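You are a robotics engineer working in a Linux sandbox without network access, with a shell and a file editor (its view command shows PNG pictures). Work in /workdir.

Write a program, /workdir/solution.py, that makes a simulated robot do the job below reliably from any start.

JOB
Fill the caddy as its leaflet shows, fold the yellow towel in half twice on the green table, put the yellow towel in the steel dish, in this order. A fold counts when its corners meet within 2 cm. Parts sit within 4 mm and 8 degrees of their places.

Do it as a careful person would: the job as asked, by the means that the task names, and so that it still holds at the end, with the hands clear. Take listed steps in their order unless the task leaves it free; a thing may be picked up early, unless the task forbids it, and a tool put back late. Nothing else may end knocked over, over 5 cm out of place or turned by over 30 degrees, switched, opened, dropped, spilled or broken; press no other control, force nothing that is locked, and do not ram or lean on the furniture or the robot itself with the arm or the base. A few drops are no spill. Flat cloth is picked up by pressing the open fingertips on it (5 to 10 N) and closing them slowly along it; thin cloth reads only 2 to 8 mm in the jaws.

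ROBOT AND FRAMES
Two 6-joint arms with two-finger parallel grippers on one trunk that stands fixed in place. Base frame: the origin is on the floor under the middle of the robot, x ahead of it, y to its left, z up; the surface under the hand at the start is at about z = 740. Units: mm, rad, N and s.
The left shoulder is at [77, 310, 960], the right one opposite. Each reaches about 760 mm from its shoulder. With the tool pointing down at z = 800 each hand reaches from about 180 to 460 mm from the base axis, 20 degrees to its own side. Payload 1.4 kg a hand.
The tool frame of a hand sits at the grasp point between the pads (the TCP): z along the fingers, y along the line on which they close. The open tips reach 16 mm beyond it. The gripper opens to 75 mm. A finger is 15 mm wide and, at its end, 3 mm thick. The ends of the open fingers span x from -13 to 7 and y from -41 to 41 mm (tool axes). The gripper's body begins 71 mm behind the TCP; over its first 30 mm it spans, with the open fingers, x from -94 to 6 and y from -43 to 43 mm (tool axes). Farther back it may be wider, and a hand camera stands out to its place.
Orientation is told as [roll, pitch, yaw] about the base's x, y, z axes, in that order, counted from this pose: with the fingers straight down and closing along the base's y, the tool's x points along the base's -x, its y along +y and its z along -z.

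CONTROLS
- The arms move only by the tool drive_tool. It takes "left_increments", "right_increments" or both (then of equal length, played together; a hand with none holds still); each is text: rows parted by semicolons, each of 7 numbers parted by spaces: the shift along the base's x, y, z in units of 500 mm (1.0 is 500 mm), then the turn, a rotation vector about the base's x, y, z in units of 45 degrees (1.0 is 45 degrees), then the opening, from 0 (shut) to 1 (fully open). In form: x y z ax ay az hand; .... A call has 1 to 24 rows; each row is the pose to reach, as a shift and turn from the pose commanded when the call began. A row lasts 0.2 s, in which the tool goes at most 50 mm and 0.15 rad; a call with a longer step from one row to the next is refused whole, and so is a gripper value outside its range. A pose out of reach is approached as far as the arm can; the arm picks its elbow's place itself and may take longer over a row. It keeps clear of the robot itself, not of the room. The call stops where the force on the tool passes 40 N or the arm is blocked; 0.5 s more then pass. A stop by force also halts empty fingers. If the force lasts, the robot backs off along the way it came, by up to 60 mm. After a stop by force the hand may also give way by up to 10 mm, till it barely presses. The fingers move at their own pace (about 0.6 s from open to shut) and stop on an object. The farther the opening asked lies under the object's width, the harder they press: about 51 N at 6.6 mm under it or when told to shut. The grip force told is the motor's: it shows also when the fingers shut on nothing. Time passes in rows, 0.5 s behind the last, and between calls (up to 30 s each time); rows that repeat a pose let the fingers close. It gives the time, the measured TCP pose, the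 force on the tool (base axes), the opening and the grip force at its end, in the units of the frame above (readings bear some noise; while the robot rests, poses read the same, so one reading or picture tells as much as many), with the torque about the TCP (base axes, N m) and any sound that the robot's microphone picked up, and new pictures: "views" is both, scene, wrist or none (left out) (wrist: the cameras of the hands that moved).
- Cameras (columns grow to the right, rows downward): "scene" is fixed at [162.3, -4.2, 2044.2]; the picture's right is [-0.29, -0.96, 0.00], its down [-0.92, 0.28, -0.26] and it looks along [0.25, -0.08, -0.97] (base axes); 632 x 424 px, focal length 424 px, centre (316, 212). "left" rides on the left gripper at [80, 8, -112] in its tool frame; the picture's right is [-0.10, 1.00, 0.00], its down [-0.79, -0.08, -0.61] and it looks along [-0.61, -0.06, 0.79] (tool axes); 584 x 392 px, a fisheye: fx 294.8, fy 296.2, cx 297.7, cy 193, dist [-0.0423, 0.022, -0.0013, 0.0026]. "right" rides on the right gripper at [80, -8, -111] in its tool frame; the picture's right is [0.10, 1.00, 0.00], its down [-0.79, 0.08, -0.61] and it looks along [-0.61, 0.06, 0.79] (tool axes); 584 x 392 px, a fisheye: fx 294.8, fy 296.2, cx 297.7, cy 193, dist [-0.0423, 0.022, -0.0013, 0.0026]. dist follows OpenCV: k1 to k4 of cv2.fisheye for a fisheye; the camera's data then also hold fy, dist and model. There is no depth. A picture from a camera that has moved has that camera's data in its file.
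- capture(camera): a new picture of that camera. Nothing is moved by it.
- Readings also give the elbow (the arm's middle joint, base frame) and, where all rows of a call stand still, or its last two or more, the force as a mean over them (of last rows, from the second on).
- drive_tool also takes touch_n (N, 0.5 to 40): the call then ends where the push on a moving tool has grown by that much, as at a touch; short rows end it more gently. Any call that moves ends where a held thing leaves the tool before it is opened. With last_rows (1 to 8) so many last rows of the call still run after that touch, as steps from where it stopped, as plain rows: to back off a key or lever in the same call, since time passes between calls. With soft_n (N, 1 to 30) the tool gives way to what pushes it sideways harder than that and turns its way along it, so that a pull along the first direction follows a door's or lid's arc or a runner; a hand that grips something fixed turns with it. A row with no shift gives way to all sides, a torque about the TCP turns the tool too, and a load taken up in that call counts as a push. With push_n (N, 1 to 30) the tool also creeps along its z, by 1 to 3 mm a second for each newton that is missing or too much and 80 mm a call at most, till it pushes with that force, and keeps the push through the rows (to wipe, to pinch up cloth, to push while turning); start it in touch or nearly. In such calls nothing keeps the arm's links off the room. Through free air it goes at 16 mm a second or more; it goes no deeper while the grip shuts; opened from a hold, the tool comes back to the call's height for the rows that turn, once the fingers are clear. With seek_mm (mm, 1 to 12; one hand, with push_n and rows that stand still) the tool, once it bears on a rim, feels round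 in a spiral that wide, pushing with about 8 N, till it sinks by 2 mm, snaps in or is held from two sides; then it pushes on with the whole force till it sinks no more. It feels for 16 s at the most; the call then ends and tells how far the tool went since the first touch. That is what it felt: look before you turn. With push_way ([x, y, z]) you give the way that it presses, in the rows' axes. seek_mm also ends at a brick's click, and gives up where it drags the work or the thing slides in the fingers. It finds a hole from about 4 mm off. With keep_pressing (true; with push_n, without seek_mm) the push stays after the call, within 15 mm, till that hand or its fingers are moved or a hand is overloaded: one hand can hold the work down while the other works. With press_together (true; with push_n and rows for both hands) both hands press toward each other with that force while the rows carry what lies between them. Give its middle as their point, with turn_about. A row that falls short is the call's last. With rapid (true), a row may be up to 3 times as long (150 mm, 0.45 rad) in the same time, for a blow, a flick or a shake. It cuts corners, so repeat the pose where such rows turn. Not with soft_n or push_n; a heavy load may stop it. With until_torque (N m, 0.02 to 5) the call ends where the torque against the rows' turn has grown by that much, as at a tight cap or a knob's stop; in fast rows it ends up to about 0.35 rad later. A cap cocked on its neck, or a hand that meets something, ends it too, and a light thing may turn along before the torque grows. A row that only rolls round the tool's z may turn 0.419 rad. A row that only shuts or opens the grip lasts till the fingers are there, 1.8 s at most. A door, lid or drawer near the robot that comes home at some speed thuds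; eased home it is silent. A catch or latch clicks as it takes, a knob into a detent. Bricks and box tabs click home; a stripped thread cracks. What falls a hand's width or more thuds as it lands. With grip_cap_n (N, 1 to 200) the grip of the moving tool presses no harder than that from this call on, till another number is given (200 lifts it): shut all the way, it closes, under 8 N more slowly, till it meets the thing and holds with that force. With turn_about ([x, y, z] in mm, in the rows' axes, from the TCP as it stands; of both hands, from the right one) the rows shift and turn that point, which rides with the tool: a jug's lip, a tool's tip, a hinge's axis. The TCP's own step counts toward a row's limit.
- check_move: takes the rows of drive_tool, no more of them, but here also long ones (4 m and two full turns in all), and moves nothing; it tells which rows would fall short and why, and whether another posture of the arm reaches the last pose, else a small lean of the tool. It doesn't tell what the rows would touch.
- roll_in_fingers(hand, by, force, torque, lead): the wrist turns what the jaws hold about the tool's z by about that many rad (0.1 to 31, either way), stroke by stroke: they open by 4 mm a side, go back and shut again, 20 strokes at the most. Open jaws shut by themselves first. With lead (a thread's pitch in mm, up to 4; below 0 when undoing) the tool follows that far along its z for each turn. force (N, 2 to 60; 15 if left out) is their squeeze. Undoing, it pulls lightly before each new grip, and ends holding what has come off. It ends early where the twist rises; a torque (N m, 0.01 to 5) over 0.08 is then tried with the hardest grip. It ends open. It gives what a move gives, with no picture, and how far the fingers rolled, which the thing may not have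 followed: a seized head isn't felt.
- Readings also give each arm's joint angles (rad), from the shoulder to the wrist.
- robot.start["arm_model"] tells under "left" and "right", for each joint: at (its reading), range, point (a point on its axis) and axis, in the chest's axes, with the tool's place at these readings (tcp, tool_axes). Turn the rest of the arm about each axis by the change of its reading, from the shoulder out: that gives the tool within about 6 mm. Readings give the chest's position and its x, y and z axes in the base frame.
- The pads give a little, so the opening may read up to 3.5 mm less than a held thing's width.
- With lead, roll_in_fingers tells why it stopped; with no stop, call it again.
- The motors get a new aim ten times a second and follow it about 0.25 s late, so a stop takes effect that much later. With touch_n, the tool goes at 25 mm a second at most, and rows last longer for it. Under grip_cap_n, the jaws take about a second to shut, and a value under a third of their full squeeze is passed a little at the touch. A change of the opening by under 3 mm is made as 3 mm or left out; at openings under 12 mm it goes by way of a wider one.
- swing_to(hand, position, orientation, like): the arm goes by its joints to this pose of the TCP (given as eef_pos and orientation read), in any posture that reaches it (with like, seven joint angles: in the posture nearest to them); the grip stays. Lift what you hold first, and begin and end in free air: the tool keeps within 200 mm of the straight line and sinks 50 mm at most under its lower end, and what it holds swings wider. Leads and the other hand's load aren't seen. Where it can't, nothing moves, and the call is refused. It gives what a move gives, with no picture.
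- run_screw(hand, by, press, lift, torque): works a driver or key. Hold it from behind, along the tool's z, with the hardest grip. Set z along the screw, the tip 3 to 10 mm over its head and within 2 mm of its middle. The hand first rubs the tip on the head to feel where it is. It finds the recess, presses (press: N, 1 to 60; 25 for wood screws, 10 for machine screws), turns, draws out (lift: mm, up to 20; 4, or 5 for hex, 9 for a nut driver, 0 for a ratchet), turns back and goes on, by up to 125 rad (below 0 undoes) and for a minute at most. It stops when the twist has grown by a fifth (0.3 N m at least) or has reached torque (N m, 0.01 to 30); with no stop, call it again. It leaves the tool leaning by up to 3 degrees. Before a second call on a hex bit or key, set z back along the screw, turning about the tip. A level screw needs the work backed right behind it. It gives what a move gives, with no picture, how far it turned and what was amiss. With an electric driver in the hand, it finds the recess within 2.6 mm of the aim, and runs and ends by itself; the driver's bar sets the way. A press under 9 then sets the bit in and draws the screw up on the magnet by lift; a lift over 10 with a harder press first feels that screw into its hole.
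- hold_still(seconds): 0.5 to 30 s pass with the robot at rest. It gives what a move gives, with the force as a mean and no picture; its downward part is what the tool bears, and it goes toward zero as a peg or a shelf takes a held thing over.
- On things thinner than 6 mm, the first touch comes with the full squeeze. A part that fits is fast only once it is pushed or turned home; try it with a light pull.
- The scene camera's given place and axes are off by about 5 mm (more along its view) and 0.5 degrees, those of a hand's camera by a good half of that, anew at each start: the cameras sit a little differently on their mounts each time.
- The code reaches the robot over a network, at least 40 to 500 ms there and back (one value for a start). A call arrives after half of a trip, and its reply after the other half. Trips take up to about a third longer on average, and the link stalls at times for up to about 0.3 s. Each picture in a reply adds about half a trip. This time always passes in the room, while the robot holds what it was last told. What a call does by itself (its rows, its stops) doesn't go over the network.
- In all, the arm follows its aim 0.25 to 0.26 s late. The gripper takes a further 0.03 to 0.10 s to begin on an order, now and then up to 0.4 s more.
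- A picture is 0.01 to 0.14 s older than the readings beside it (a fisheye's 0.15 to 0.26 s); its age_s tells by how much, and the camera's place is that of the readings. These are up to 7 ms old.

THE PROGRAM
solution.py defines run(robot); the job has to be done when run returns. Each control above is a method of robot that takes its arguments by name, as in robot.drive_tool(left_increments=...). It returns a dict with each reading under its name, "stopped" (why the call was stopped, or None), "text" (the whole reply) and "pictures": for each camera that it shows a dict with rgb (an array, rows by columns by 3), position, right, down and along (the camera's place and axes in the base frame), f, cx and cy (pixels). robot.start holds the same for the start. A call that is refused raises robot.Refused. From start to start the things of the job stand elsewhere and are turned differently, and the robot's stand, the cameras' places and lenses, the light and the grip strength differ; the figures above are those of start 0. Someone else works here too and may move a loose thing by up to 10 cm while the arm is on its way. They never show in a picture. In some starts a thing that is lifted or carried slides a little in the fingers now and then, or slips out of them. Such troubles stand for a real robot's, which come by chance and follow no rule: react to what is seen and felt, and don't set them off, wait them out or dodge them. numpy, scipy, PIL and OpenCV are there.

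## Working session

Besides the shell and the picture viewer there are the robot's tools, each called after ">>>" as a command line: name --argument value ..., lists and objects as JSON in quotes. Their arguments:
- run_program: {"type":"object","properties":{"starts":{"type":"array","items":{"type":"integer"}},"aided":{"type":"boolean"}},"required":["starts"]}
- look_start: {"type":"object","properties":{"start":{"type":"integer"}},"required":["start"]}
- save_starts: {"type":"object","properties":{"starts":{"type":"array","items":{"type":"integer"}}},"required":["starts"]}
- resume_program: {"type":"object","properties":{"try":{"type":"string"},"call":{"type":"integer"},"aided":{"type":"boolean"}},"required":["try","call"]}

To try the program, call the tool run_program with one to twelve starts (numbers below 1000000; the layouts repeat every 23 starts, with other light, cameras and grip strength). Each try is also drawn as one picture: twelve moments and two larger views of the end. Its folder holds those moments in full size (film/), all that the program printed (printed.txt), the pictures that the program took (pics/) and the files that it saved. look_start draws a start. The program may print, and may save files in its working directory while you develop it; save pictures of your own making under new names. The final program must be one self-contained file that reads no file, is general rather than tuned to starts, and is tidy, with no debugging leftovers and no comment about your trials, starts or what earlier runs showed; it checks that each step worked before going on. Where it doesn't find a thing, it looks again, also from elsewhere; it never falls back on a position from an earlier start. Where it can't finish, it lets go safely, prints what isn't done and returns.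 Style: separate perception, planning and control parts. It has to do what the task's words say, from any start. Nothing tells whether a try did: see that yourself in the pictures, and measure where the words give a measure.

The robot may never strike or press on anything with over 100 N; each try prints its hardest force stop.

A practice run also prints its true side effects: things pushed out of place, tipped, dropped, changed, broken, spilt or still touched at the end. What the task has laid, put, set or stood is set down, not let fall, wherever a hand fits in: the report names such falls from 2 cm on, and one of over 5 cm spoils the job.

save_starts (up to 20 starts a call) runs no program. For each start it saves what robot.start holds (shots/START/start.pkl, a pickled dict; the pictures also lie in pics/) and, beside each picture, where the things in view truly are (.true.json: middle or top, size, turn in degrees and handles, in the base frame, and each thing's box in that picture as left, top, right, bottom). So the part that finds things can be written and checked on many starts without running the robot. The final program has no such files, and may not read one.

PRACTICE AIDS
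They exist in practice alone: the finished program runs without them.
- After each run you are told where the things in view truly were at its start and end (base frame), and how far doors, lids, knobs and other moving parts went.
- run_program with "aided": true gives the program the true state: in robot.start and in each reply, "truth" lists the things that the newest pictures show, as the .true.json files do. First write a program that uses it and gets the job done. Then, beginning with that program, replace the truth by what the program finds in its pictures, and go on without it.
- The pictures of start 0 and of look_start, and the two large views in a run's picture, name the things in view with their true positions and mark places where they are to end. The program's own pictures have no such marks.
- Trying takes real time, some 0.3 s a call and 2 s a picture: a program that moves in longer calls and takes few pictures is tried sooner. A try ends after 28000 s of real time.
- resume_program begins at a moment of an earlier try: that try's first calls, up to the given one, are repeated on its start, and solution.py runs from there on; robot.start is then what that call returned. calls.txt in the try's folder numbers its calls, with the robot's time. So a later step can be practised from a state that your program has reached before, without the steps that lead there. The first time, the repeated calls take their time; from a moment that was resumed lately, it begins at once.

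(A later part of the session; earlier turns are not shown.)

View /workdir/w/a.png

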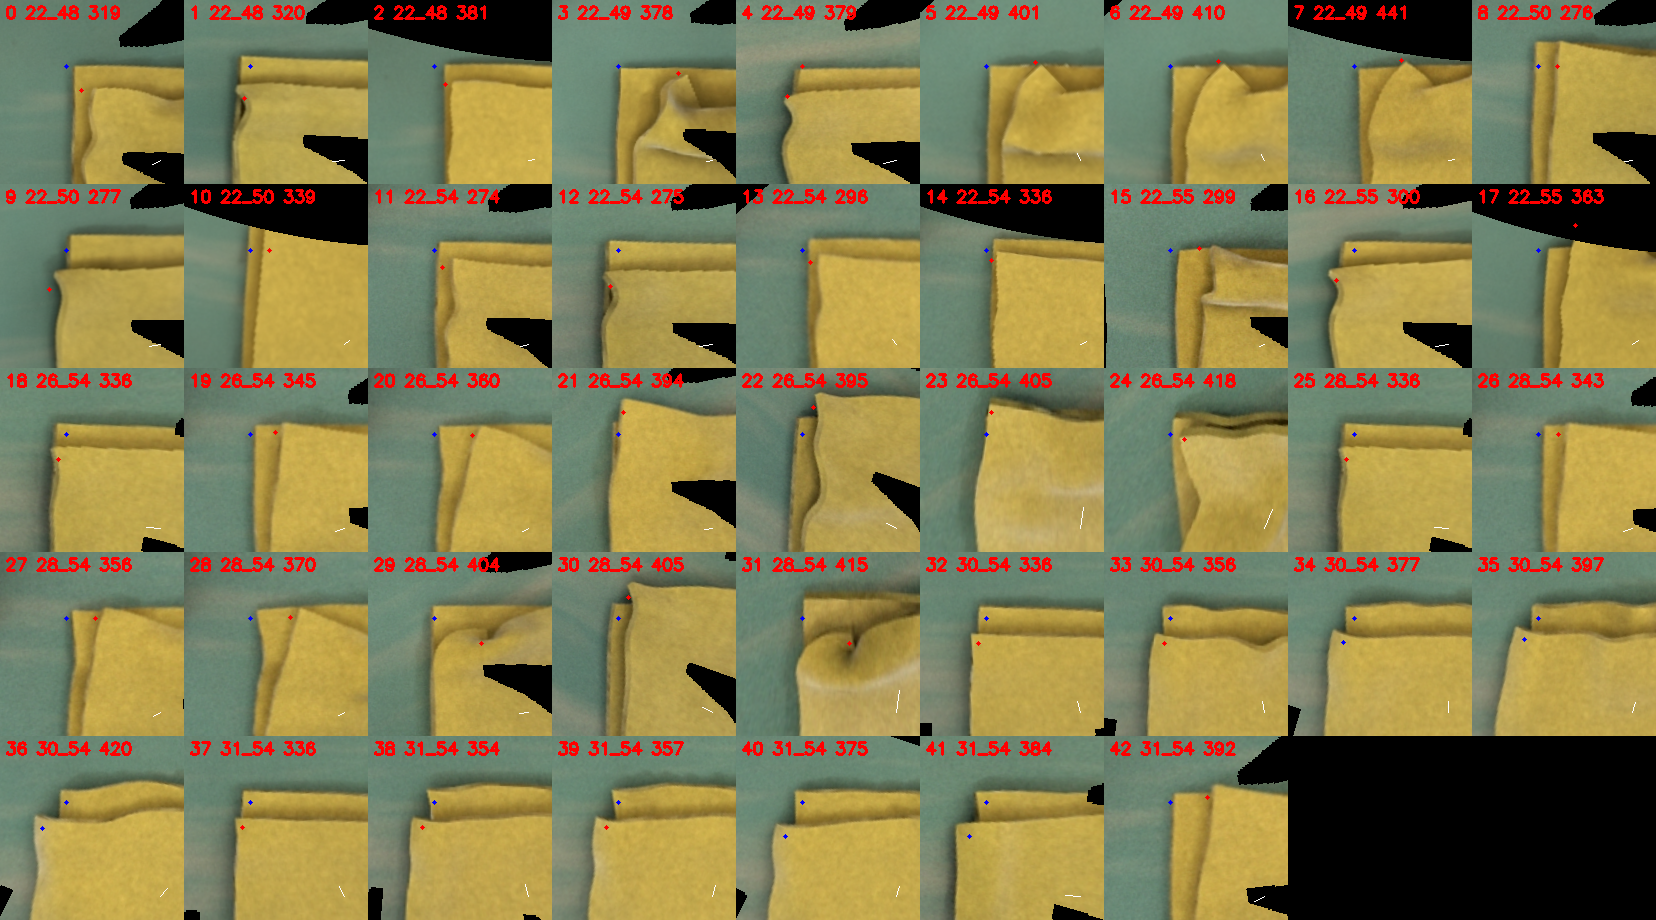

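```bash
cd /workdir; wc -l src/*.py
```

```text
   218 src/a_geom.py
   502 src/b_calib.py
   359 src/c_things.py
   143 src/d_scene.py
   259 src/d_towel.py
    36 src/dev.py
   367 src/e_cloth.py
   172 src/e_space.py
   179 src/e_transfer.py
   154 src/f_rig.py
   112 src/g_moves.py
   341 src/h_caddy.py
   372 src/i_towel.py
    46 src/m0.py
   101 src/x0.py
    51 src/x1.py
    62 src/x2.py
     7 src/x3.py
  3481 total
```

```bash
cd /workdir; cat src/i_towel.py
```

```text
from h_caddy import *  # build: drop

# ======================================================================================
# Control: taking and leaving cloth
# ======================================================================================


class Hold:
    """Cloth in a hand: the opening that gathered it, and toward which finger (1 or -1 along y) its edge lies."""

    def __init__(self, opening, edge, pinch=None):
        self.opening, self.edge, self.pinch = opening, edge, pinch


class ClothHands:
    """The ways in which the hands take cloth and leave it."""

    def __init__(self, operator):
        self.operator, self.rig, self.scene, self.space = operator, operator.rig, operator.scene, operator.space
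        self.planner = ClothPlanner(self.space)
        self.holds = {}

    def map_towel(self, middle, size=150.0, cell=2.0, z=CLOTH_Z):
        """Look at the towel from above till all of its outline is well seen."""
        self.operator.park("left")
        towel = TowelMap(middle, 225.0 * cell, cell, z)
        points = Grid(np.subtract(middle[:2], size), np.add(middle[:2], size), size).points(z).reshape(-1, 3)
        for _ in range(4):
            view = self.operator.view("right", points, (300.0, 360.0, 420.0), towel.eyes)
            towel.add(view, self.scene.hidden("towel", "dish"))
            if not towel.area:
                self.scene.lost.add("towel")
                raise Trouble("the towel is not where it was")
            points = towel.doubtful(0.12)[::3]
            if len(points) < 2:
                break
            points = points + 25.0 * line_of_sight(towel.middle, points)[0]
        self.scene.things["towel"] = Heap(towel)
        return towel

    def sight(self, side, point, reach, layers=1, under=0):
        """The corner near the point as the hand's own camera shows it now, in the arm's terms; or None."""
        view = self.operator.look(side)
        patch = TowelMap(point, 130.0, 1.0, CLOTH_Z + LAYER * (layers - 1))
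        patch.add(view, self.scene.hidden("towel"))
        seen = patch.corner_near(point, reach)
        return seen and (seen.uppermost(view, under) if under else seen).placed(view.slack)

    def hover(self, side, pose, opening):
        """Bring the hand to where its camera shows the cloth that it is to touch at this pose."""
        back = pose.shifted(-SIGHT_DISTANCE * pose.R[:, 2])
        above = self.space.lifted(side, back, back.p[2])
        self.operator.note_arms()
        if above is None or min(self.space.clearance(side, place, opening, ignore=("towel",)) for place in (pose, above)) < 3.0:
            raise Trouble(f"the {side} hand cannot get at the towel")
        self.operator.go(side, above, opening, ignore=("towel",))

    def press(self, poses, force):
        """Bring the fingertips down to these poses from just above, and press them on the cloth."""
        rig = self.rig
        above = {side: pose.shifted(8.0 * UP) for side, pose in poses.items()}
        if not rig.follow({side: [pose] for side, pose in above.items()}, step=25.0):
            note('cut', rig.reply['text'][:260])
        rig.settle(above, 1.0, 2)
        rig.nudge({side: rig.arms[side].give(pose, -force * UP, pose.to_world(FINGER_TIP * UP)) - 8.0 * np.eye(6)[2]
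                   for side, pose in poses.items()}, step=10.0, rest=2)

    def wipe(self, openings, still):
        """Bring the fingers to these openings slowly; one (1 or -1 along y; 0 for neither) stays where it is."""
        arms = self.rig.arms
        changes = {side: opening - arms[side].width for side, opening in openings.items()}
        shares = np.linspace(0.0, 1.0, 2 + round(max(map(abs, changes.values())) / 7.0))[1:]
        shifts = {side: -still[side] * changes[side] / 2 * unit(at_height(self.rig.hand(side).R[:, 1], 0.0))
                  for side in openings}
        done = self.rig.drive({side: [arms[side].aim.shifted(share * shifts[side]) for share in shares] for side in openings},
                              {side: list(arms[side].width + shares * changes[side]) for side in openings})
        if not done:
            self.rig.grip(openings, 2)
        return shifts

    def gather(self, side, pose, hold, force, least):
        """Shut the open fingertips on the cloth, toward the inner one, and lift it a little; tells whether they hold enough."""
        self.press({side: pose}, force)
        shift = self.wipe({side: 0.0}, {side: -0.9 * hold.edge})[side]
        self.rig.move(side, pose.shifted(0.6 * shift + 18.0 * UP), step=12.0)
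        self.holds[side] = hold
        note('pinch', side, hold.opening, force, 'tilt', tilt_of(pose) * 57, 'width', self.rig.arms[side].width)
        if self.rig.arms[side].width < least:
            self.leave({side: pose.shifted(0.6 * shift)})
        return side in self.holds

    def take_corner(self, pinch, reach=35.0):
        """Pinch the corner, by one grasp after the other until the fingers hold all of its layers."""
        side, grasps = pinch.side, pinch.grasps
        for k, grasp in enumerate(grasps):
            pose = self.planner.pinch_hand(pinch.anew(pinch.corner, grasps[k:]))
            if pose is not None:
                self.hover(side, pose, grasp.opening)
                seen = self.sight(side, pinch.corner.point, reach, grasp.layers, pinch.corner.under)
                note('sight', side, seen and (seen.point - pinch.corner.point, round(seen.flaw, 1)))
                if seen is None or seen.inward @ pinch.corner.inward < 0.8:
                    raise Trouble("the towel's corner is not where it was")
                pinch = pinch.anew(seen, grasps[k:])
                pose = self.planner.pinch_hand(pinch)
            if pose is None:
                raise Trouble(f"the {side} hand cannot reach the towel's corner")
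            if self.gather(side, pose, Hold(grasp.opening, -np.sign(pose.R[:, 1] @ pinch.across), pinch), grasp.force, grasp.least):
                return
        raise Trouble(f"the {side} hand does not get hold of the towel")

    def check_holds(self):
        if any(self.rig.arms[side].width < 1.0 for side in self.holds):
            raise Trouble("the towel has slipped out of the fingers")

    def lift_off(self, poses):
        self.rig.follow({side: [self.space.lifted(side, pose, pose.p[2] + rise) or pose for rise in (10.0, 45.0)]
                         for side, pose in poses.items()}, step=15.0)

    def leave(self, poses, force=3.0):
        """Set the held cloth down, and wipe what the fingers have gathered flat again toward its edge."""
        self.press(poses, force)
        holds = {side: self.holds.pop(side) for side in poses}
        shifts = self.wipe({side: min(hold.opening + 12.0, FULL_OPENING) for side, hold in holds.items()},
                           {side: -hold.edge for side, hold in holds.items()})
        self.lift_off({side: pose.shifted(shifts[side]) for side, pose in poses.items()})

    def let_go(self):
        """Lower whatever cloth the hands still hold onto the table, open them and go up."""
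        downs = {}
        for side in self.holds:
            hand = self.rig.hand(side)
            poses = (self.planner.hand_at(side, at_height(hand.p + shift, CLOTH_Z + 15.0), bearing(-hand.R[:, 0]), lean=True)
                     for shift in (0.3 * (hand.p[2] - CLOTH_Z - 40.0) * heading(0.0), np.zeros(3)))
            downs[side] = next((pose for pose in poses if self.planner.free(side, pose, 50.0)), hand)
        self.holds = {}
        if downs:
            self.rig.follow({side: [pose] for side, pose in downs.items()}, step=25.0)
            self.rig.grip({side: 50.0 for side in downs}, 3)
        for side in SIDES:
            if self.rig.hand(side).p[2] < TABLE_Z + 110.0:
                self.operator.rise(side, 60.0)

    def drag(self, drag):
        """Take a corner and draw it along; it is left at the end, unless the other hand is to take its partner."""
        side = drag.pinch.side
        self.operator.park(other(side))
        self.take_corner(drag.pinch)
        self.rig.move(side, *drag.way[:-1], drag.way[-1].shifted(12.0 * UP), step=28.0)
        self.check_holds()
        if drag.partner is None:
            self.leave({side: drag.way[-1]})

    def haul(self, haul):
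        """Take the heap by its middle and slide it along the table."""
        side = haul.side
        self.operator.park(other(side))
        self.hover(side, haul.first, 60.0)
        if not self.gather(side, haul.first, Hold(60.0, 0.0), 8.0, 1.0):
            raise Trouble(f"the {side} hand does not get hold of the towel")
        self.rig.move(side, haul.last.shifted(15.0 * UP), haul.last.shifted(6.0 * UP), step=22.0)
        self.holds.pop(side)
        self.rig.grip({side: 55.0}, 3)
        self.operator.rise(side, 70.0)


# ======================================================================================
# Control: spreading, folding and stowing the towel
# ======================================================================================


def line_between(corners, span):
    """The frame on the line from the "right" to the "left" corner, with y that way, and that line's length up to `span`."""
    across = at_height(corners["left"] - corners["right"], 0.0)
    span = min(np.linalg.norm(across), span + 3.0)
    height = (corners["left"][2] + corners["right"][2]) / 2
    return Pose(at_height(corners["right"] + span / 2 * unit(across), height), rot_z(bearing(across) - math.pi / 2)), span


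class TowelWork(ClothHands):
    """Spreads the towel, folds it twice and lays it in the dish."""

    def __init__(self, operator):
        super().__init__(operator)
        self.tried, self.left_at = [], None

    def spread(self, towel):
        """Make one move toward holding a short hem in both hands; tells whether they now do."""
        for move in filter(None, self.planner.spreading_moves(towel, self.left_at)):
            kind = (type(move), getattr(move, "partner", None) is None)
            if not any(kind == before and np.linalg.norm(move.point - point) < 15.0 for before, point in self.tried):
                break
        else:
            self.tried = []
            raise Trouble("no corner of the towel can be taken")
        self.tried = self.tried[-3:] + [(kind, move.point)]
        if isinstance(move, Haul):
            note('haul', move.side, move.first.p, move.last.p)
            self.haul(move)
            return False
        note('drag', move.pinch.side, move.pinch.hem, move.pinch.sense, move.pinch.corner.point, move.pinch.corner.flaw, move.way[-1].p, move.cost, move.partner)
        self.drag(move)
        self.left_at = at_height(move.way[-1].to_world(TIP_REACH * UP), CLOTH_Z)
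        if move.partner is not None:
            self.take_partner(other(move.pinch.side), move.partner)
        return move.partner is not None

    def take_partner(self, side, expected):
        """Find the other end of the hem that one hand holds, and take it with this one."""
        held, patch = self.rig.hand(other(side)).p, TowelMap(expected, 260.0, 2.0)
        points = Grid(expected[:2] - 70.0, expected[:2] + 70.0, 70.0).points(CLOTH_Z).reshape(-1, 3)
        for _ in range(2):
            patch.add(self.operator.view(side, points, (260.0, 320.0, 380.0), patch.eyes), self.scene.hidden("towel", "dish"))
            partner = patch.hem_end(held, INWARD_HEM[side])
            self.log_map(patch, 'partner', expected, partner and (partner.point, round(partner.flaw, 1)))
            if partner is not None:
                return self.take_corner(FIRST_FOLD.pinch(side, partner))
        raise Trouble("the hem's other corner does not lie free")

    def hem_hands(self, line, span, *stop):
        return self.planner.hem_hands({side: self.holds[side].pinch for side in SIDES}, line, span, *stop)

    def carry_hem(self, line, span, way, step=25.0, rest=1):
        """Carry the held side through these places (ahead, height), counted from a line on the table."""
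        stops = [self.hem_hands(line, span, *stop) for stop in way]
        if None in stops:
            raise Trouble("the hands cannot carry the towel there")
        if not self.rig.follow({side: [stop[side] for stop in stops] for side in SIDES}, step=step, rest=rest):
            note(self.rig.reply['text'][:300])
            raise Trouble("the hands were stopped with the towel")
        self.check_holds()

    def lift(self, fold, site):
        """Lift the held side off the table where it lies, and bring it over the site."""
        line, span = line_between({side: at_height(self.rig.hand(side).p, CLOTH_Z) for side in SIDES}, fold.span)
        for share in (0.3, 0.6, 1.0):
            if share == 1.0 or self.hem_hands(line.toward(site, share), fold.span, 0.0, 0.5 * share * fold.length):
                self.carry_hem(line.toward(site, share), fold.span, [(0.0, 0.5 * share * fold.length)], 30.0, 0)

    def hang(self, fold, site, shake):
        self.carry_hem(site, fold.span, [fold.hang], 35.0, 3)
        if shake:
            beats = [site.R @ beat for beat in [(30.0, 0.0, 0.0), (-20.0, 0.0, -55.0)] * 4 + [(0.0, 0.0, 0.0)] * 6]
            self.rig.drive({side: [self.rig.arms[side].aim.shifted(beat) for beat in beats] for side in SIDES}, rapid=True)
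        self.log('hang')

    def lay_out(self, site):
        """Lay the hanging towel out away from the robot, which leaves its other hem free."""
        far = next((far for far in (350.0, 330.0, 310.0, 290.0) if self.hem_hands(site, TOWEL_WIDTH, far, 8.0)), 270.0)
        way = [(far - 390.0 + ahead, height) for ahead, height in (FIRST_FOLD.hang, *FIRST_FOLD.drape)]
        self.carry_hem(site, TOWEL_WIDTH, [*way, (far - 30.0, 40.0), (far, 8.0)])
        self.holds = {}
        self.rig.grip({side: 50.0 for side in SIDES}, 4)
        self.lift_off({side: self.rig.hand(side) for side in SIDES})

    def lower_corners(self, line, span, reach, layers):
        """The square corners near this line's ends, each as its own hand sees it."""
        found = {}
        for side in SIDES:
            seen = self.sight(side, line.to_world((0.0, OUTWARD[side] * span / 2, 0.0)), reach, layers)
            note('lower', side, seen and (seen.point, round(seen.flaw, 1), line.R.T @ seen.inward * 10))
            if seen is not None and seen.flaw < 3.0 and seen.inward @ line.R @ heading(-OUTWARD[side] * math.pi / 4) > 0.85:
                found[side] = seen.point
        return found

    def drape(self, fold, site):
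        """Lay the hanging towel's lower half on the table and bring the held side back; gives the lower corners, or None."""
        self.carry_hem(site, fold.span, fold.drape)
        self.log('apex')
        self.carry_hem(site, fold.span, fold.back, 22.0, 0)
        corners = {}
        for shift in (0.0, -40.0):
            self.carry_hem(site, fold.span, [(80.0 + shift, 55.0)], 22.0)
            corners.update(self.lower_corners(site.shifted((shift + 10.0) * site.R[:, 0]), fold.span, 65.0, fold.layers))
            if len(corners) == 2:
                break
        self.log('near', False)
        if len(corners) == 2 and abs(np.linalg.norm(corners["left"] - corners["right"]) - fold.span) < 12.0 * fold.layers:
            return corners
        return None

    def lay_over(self, fold, corners):
        """Set the held side down on the lower corners; gives the line between those."""
        self.carry_hem(*line_between(corners, fold.span), [(STUB + 25.0, 30.0 + LAYER * fold.layers)], 15.0)
        corners.update(self.lower_corners(*line_between(corners, fold.span), 15.0, fold.layers))
        line, span = line_between(corners, fold.span)
        hands = self.hem_hands(line, span, STUB + fold.short, 2 * LAYER * fold.layers - 4.0, False)
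        if hands is None:
            raise Trouble("the hands cannot set the towel down")
        self.log('before', False)
        self.leave(hands, 1.0 + fold.layers)
        self.log('left')
        return line

    def fold(self, fold):
        """Hang the towel by the side that the hands hold, lay its lower half on the table and bring that side back over it.

        Gives the line on which the corners meet; or None, if the towel could only be laid out flatter.
        """
        site = self.planner.site(fold)
        if site is None:
            raise Trouble("there is no room to fold the towel")
        note('site', site.p, bearing(site.R[:, 0]))
        sound = all(hold.pinch.corner.flaw < 1.8 * fold.layers and self.rig.arms[side].width < 6.5 * fold.layers
                    for side, hold in self.holds.items())
        self.lift(fold, site)
        for attempt in range(2 * sound):
            self.hang(fold, site, attempt > 0)
            corners = self.drape(fold, site)
            if corners is not None:
                return self.lay_over(fold, corners)
        if fold is not FIRST_FOLD:
            raise Trouble("the once folded towel does not hang straight")
        self.hang(fold, site, True)
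        return self.lay_out(site)

    def measure(self, middle, yaw, z=CLOTH_Z):
        """The folded towel as a rectangle."""
        towel = self.map_towel(middle, 100.0, 1.5, z)
        folded = towel.rectangle(yaw)
        self.log_map(towel, 'rect', folded.frame.p, bearing(folded.frame.R[:, 0]), folded.size, round(folded.stray))
        return folded

    def take_top(self, folded):
        """Take the upper layer of the once folded towel by its hem."""
        self.operator.park("left")
        for side in SIDES[::-1]:
            corner = folded.corner(-1, OUTWARD[side], 1)
            self.take_corner(FIRST_FOLD.pinch(side, corner).anew(corner, [Grasp(1, 38.0, -8.0, 3.0), *FROM_TOP]), 50.0)

    def take_side(self, folded):
        """Take both layers of the once folded towel at the ends of its left side."""
        pinches = self.planner.side_pinches(folded)
        if pinches is None:
            raise Trouble("the hands cannot take the folded towel's side")
        self.operator.park("left")
        self.take_corner(pinches["right"])
        self.take_corner(pinches["left"], 65.0)

    def find_dish(self):
        dish = self.scene.things["dish"].pose
        points = dish.to_world([(x, y, 15.0) for x in (-160.0, 0.0, 160.0) for y in (-130.0, 0.0, 130.0)])
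        views = []
        for _ in range(2):
            views.append(self.operator.view("right", points, (330.0, 380.0, 430.0), [view.camera.pose.p for view in views]))
        found = search_dish(views, self.scene.calibration)
        note('dish', dish.p, found and found.pose.p)
        if found is None:
            raise Trouble("the dish is not where it was")
        self.scene.things["dish"] = found

    def stow(self, folded):
        """Take all layers of the twice folded towel by the side that has the hems, carry it to the dish and lay it in."""
        self.find_dish()
        pinch, way = self.planner.hem_side_pinch(folded), self.planner.into_dish(folded.size[1], STUB + 10.0)
        if pinch is None or way is None:
            raise Trouble("the right hand cannot bring the towel to the dish")
        pose = self.planner.pinch_hand(pinch)
        self.hover("right", pose, pinch.opening)
        pose = self.operator.look("right").slack @ pose
        if not self.gather("right", pose, Hold(pinch.opening, -1.0), pinch.grasp.force, pinch.grasp.least):
            raise Trouble("the right hand does not get hold of all the layers")
        self.log('pinched')
        hand = self.rig.hand("right")
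        high = self.space.lifted("right", hand.shifted(60.0 * folded.frame.R[:, 1]), way[0].p[2])
        self.rig.move("right", hand.toward(high, 0.5).shifted(20.0 * UP), high, step=20.0)
        self.log('lifted')
        self.rig.move("right", *self.space.sweep("right", high, way[0]), step=25.0, rest=3)
        self.check_holds()
        self.log('over')
        self.rig.move("right", *way[1:-1], step=14.0)
        self.log('laid')
        self.leave({"right": way[-1]}, 4.0)
```

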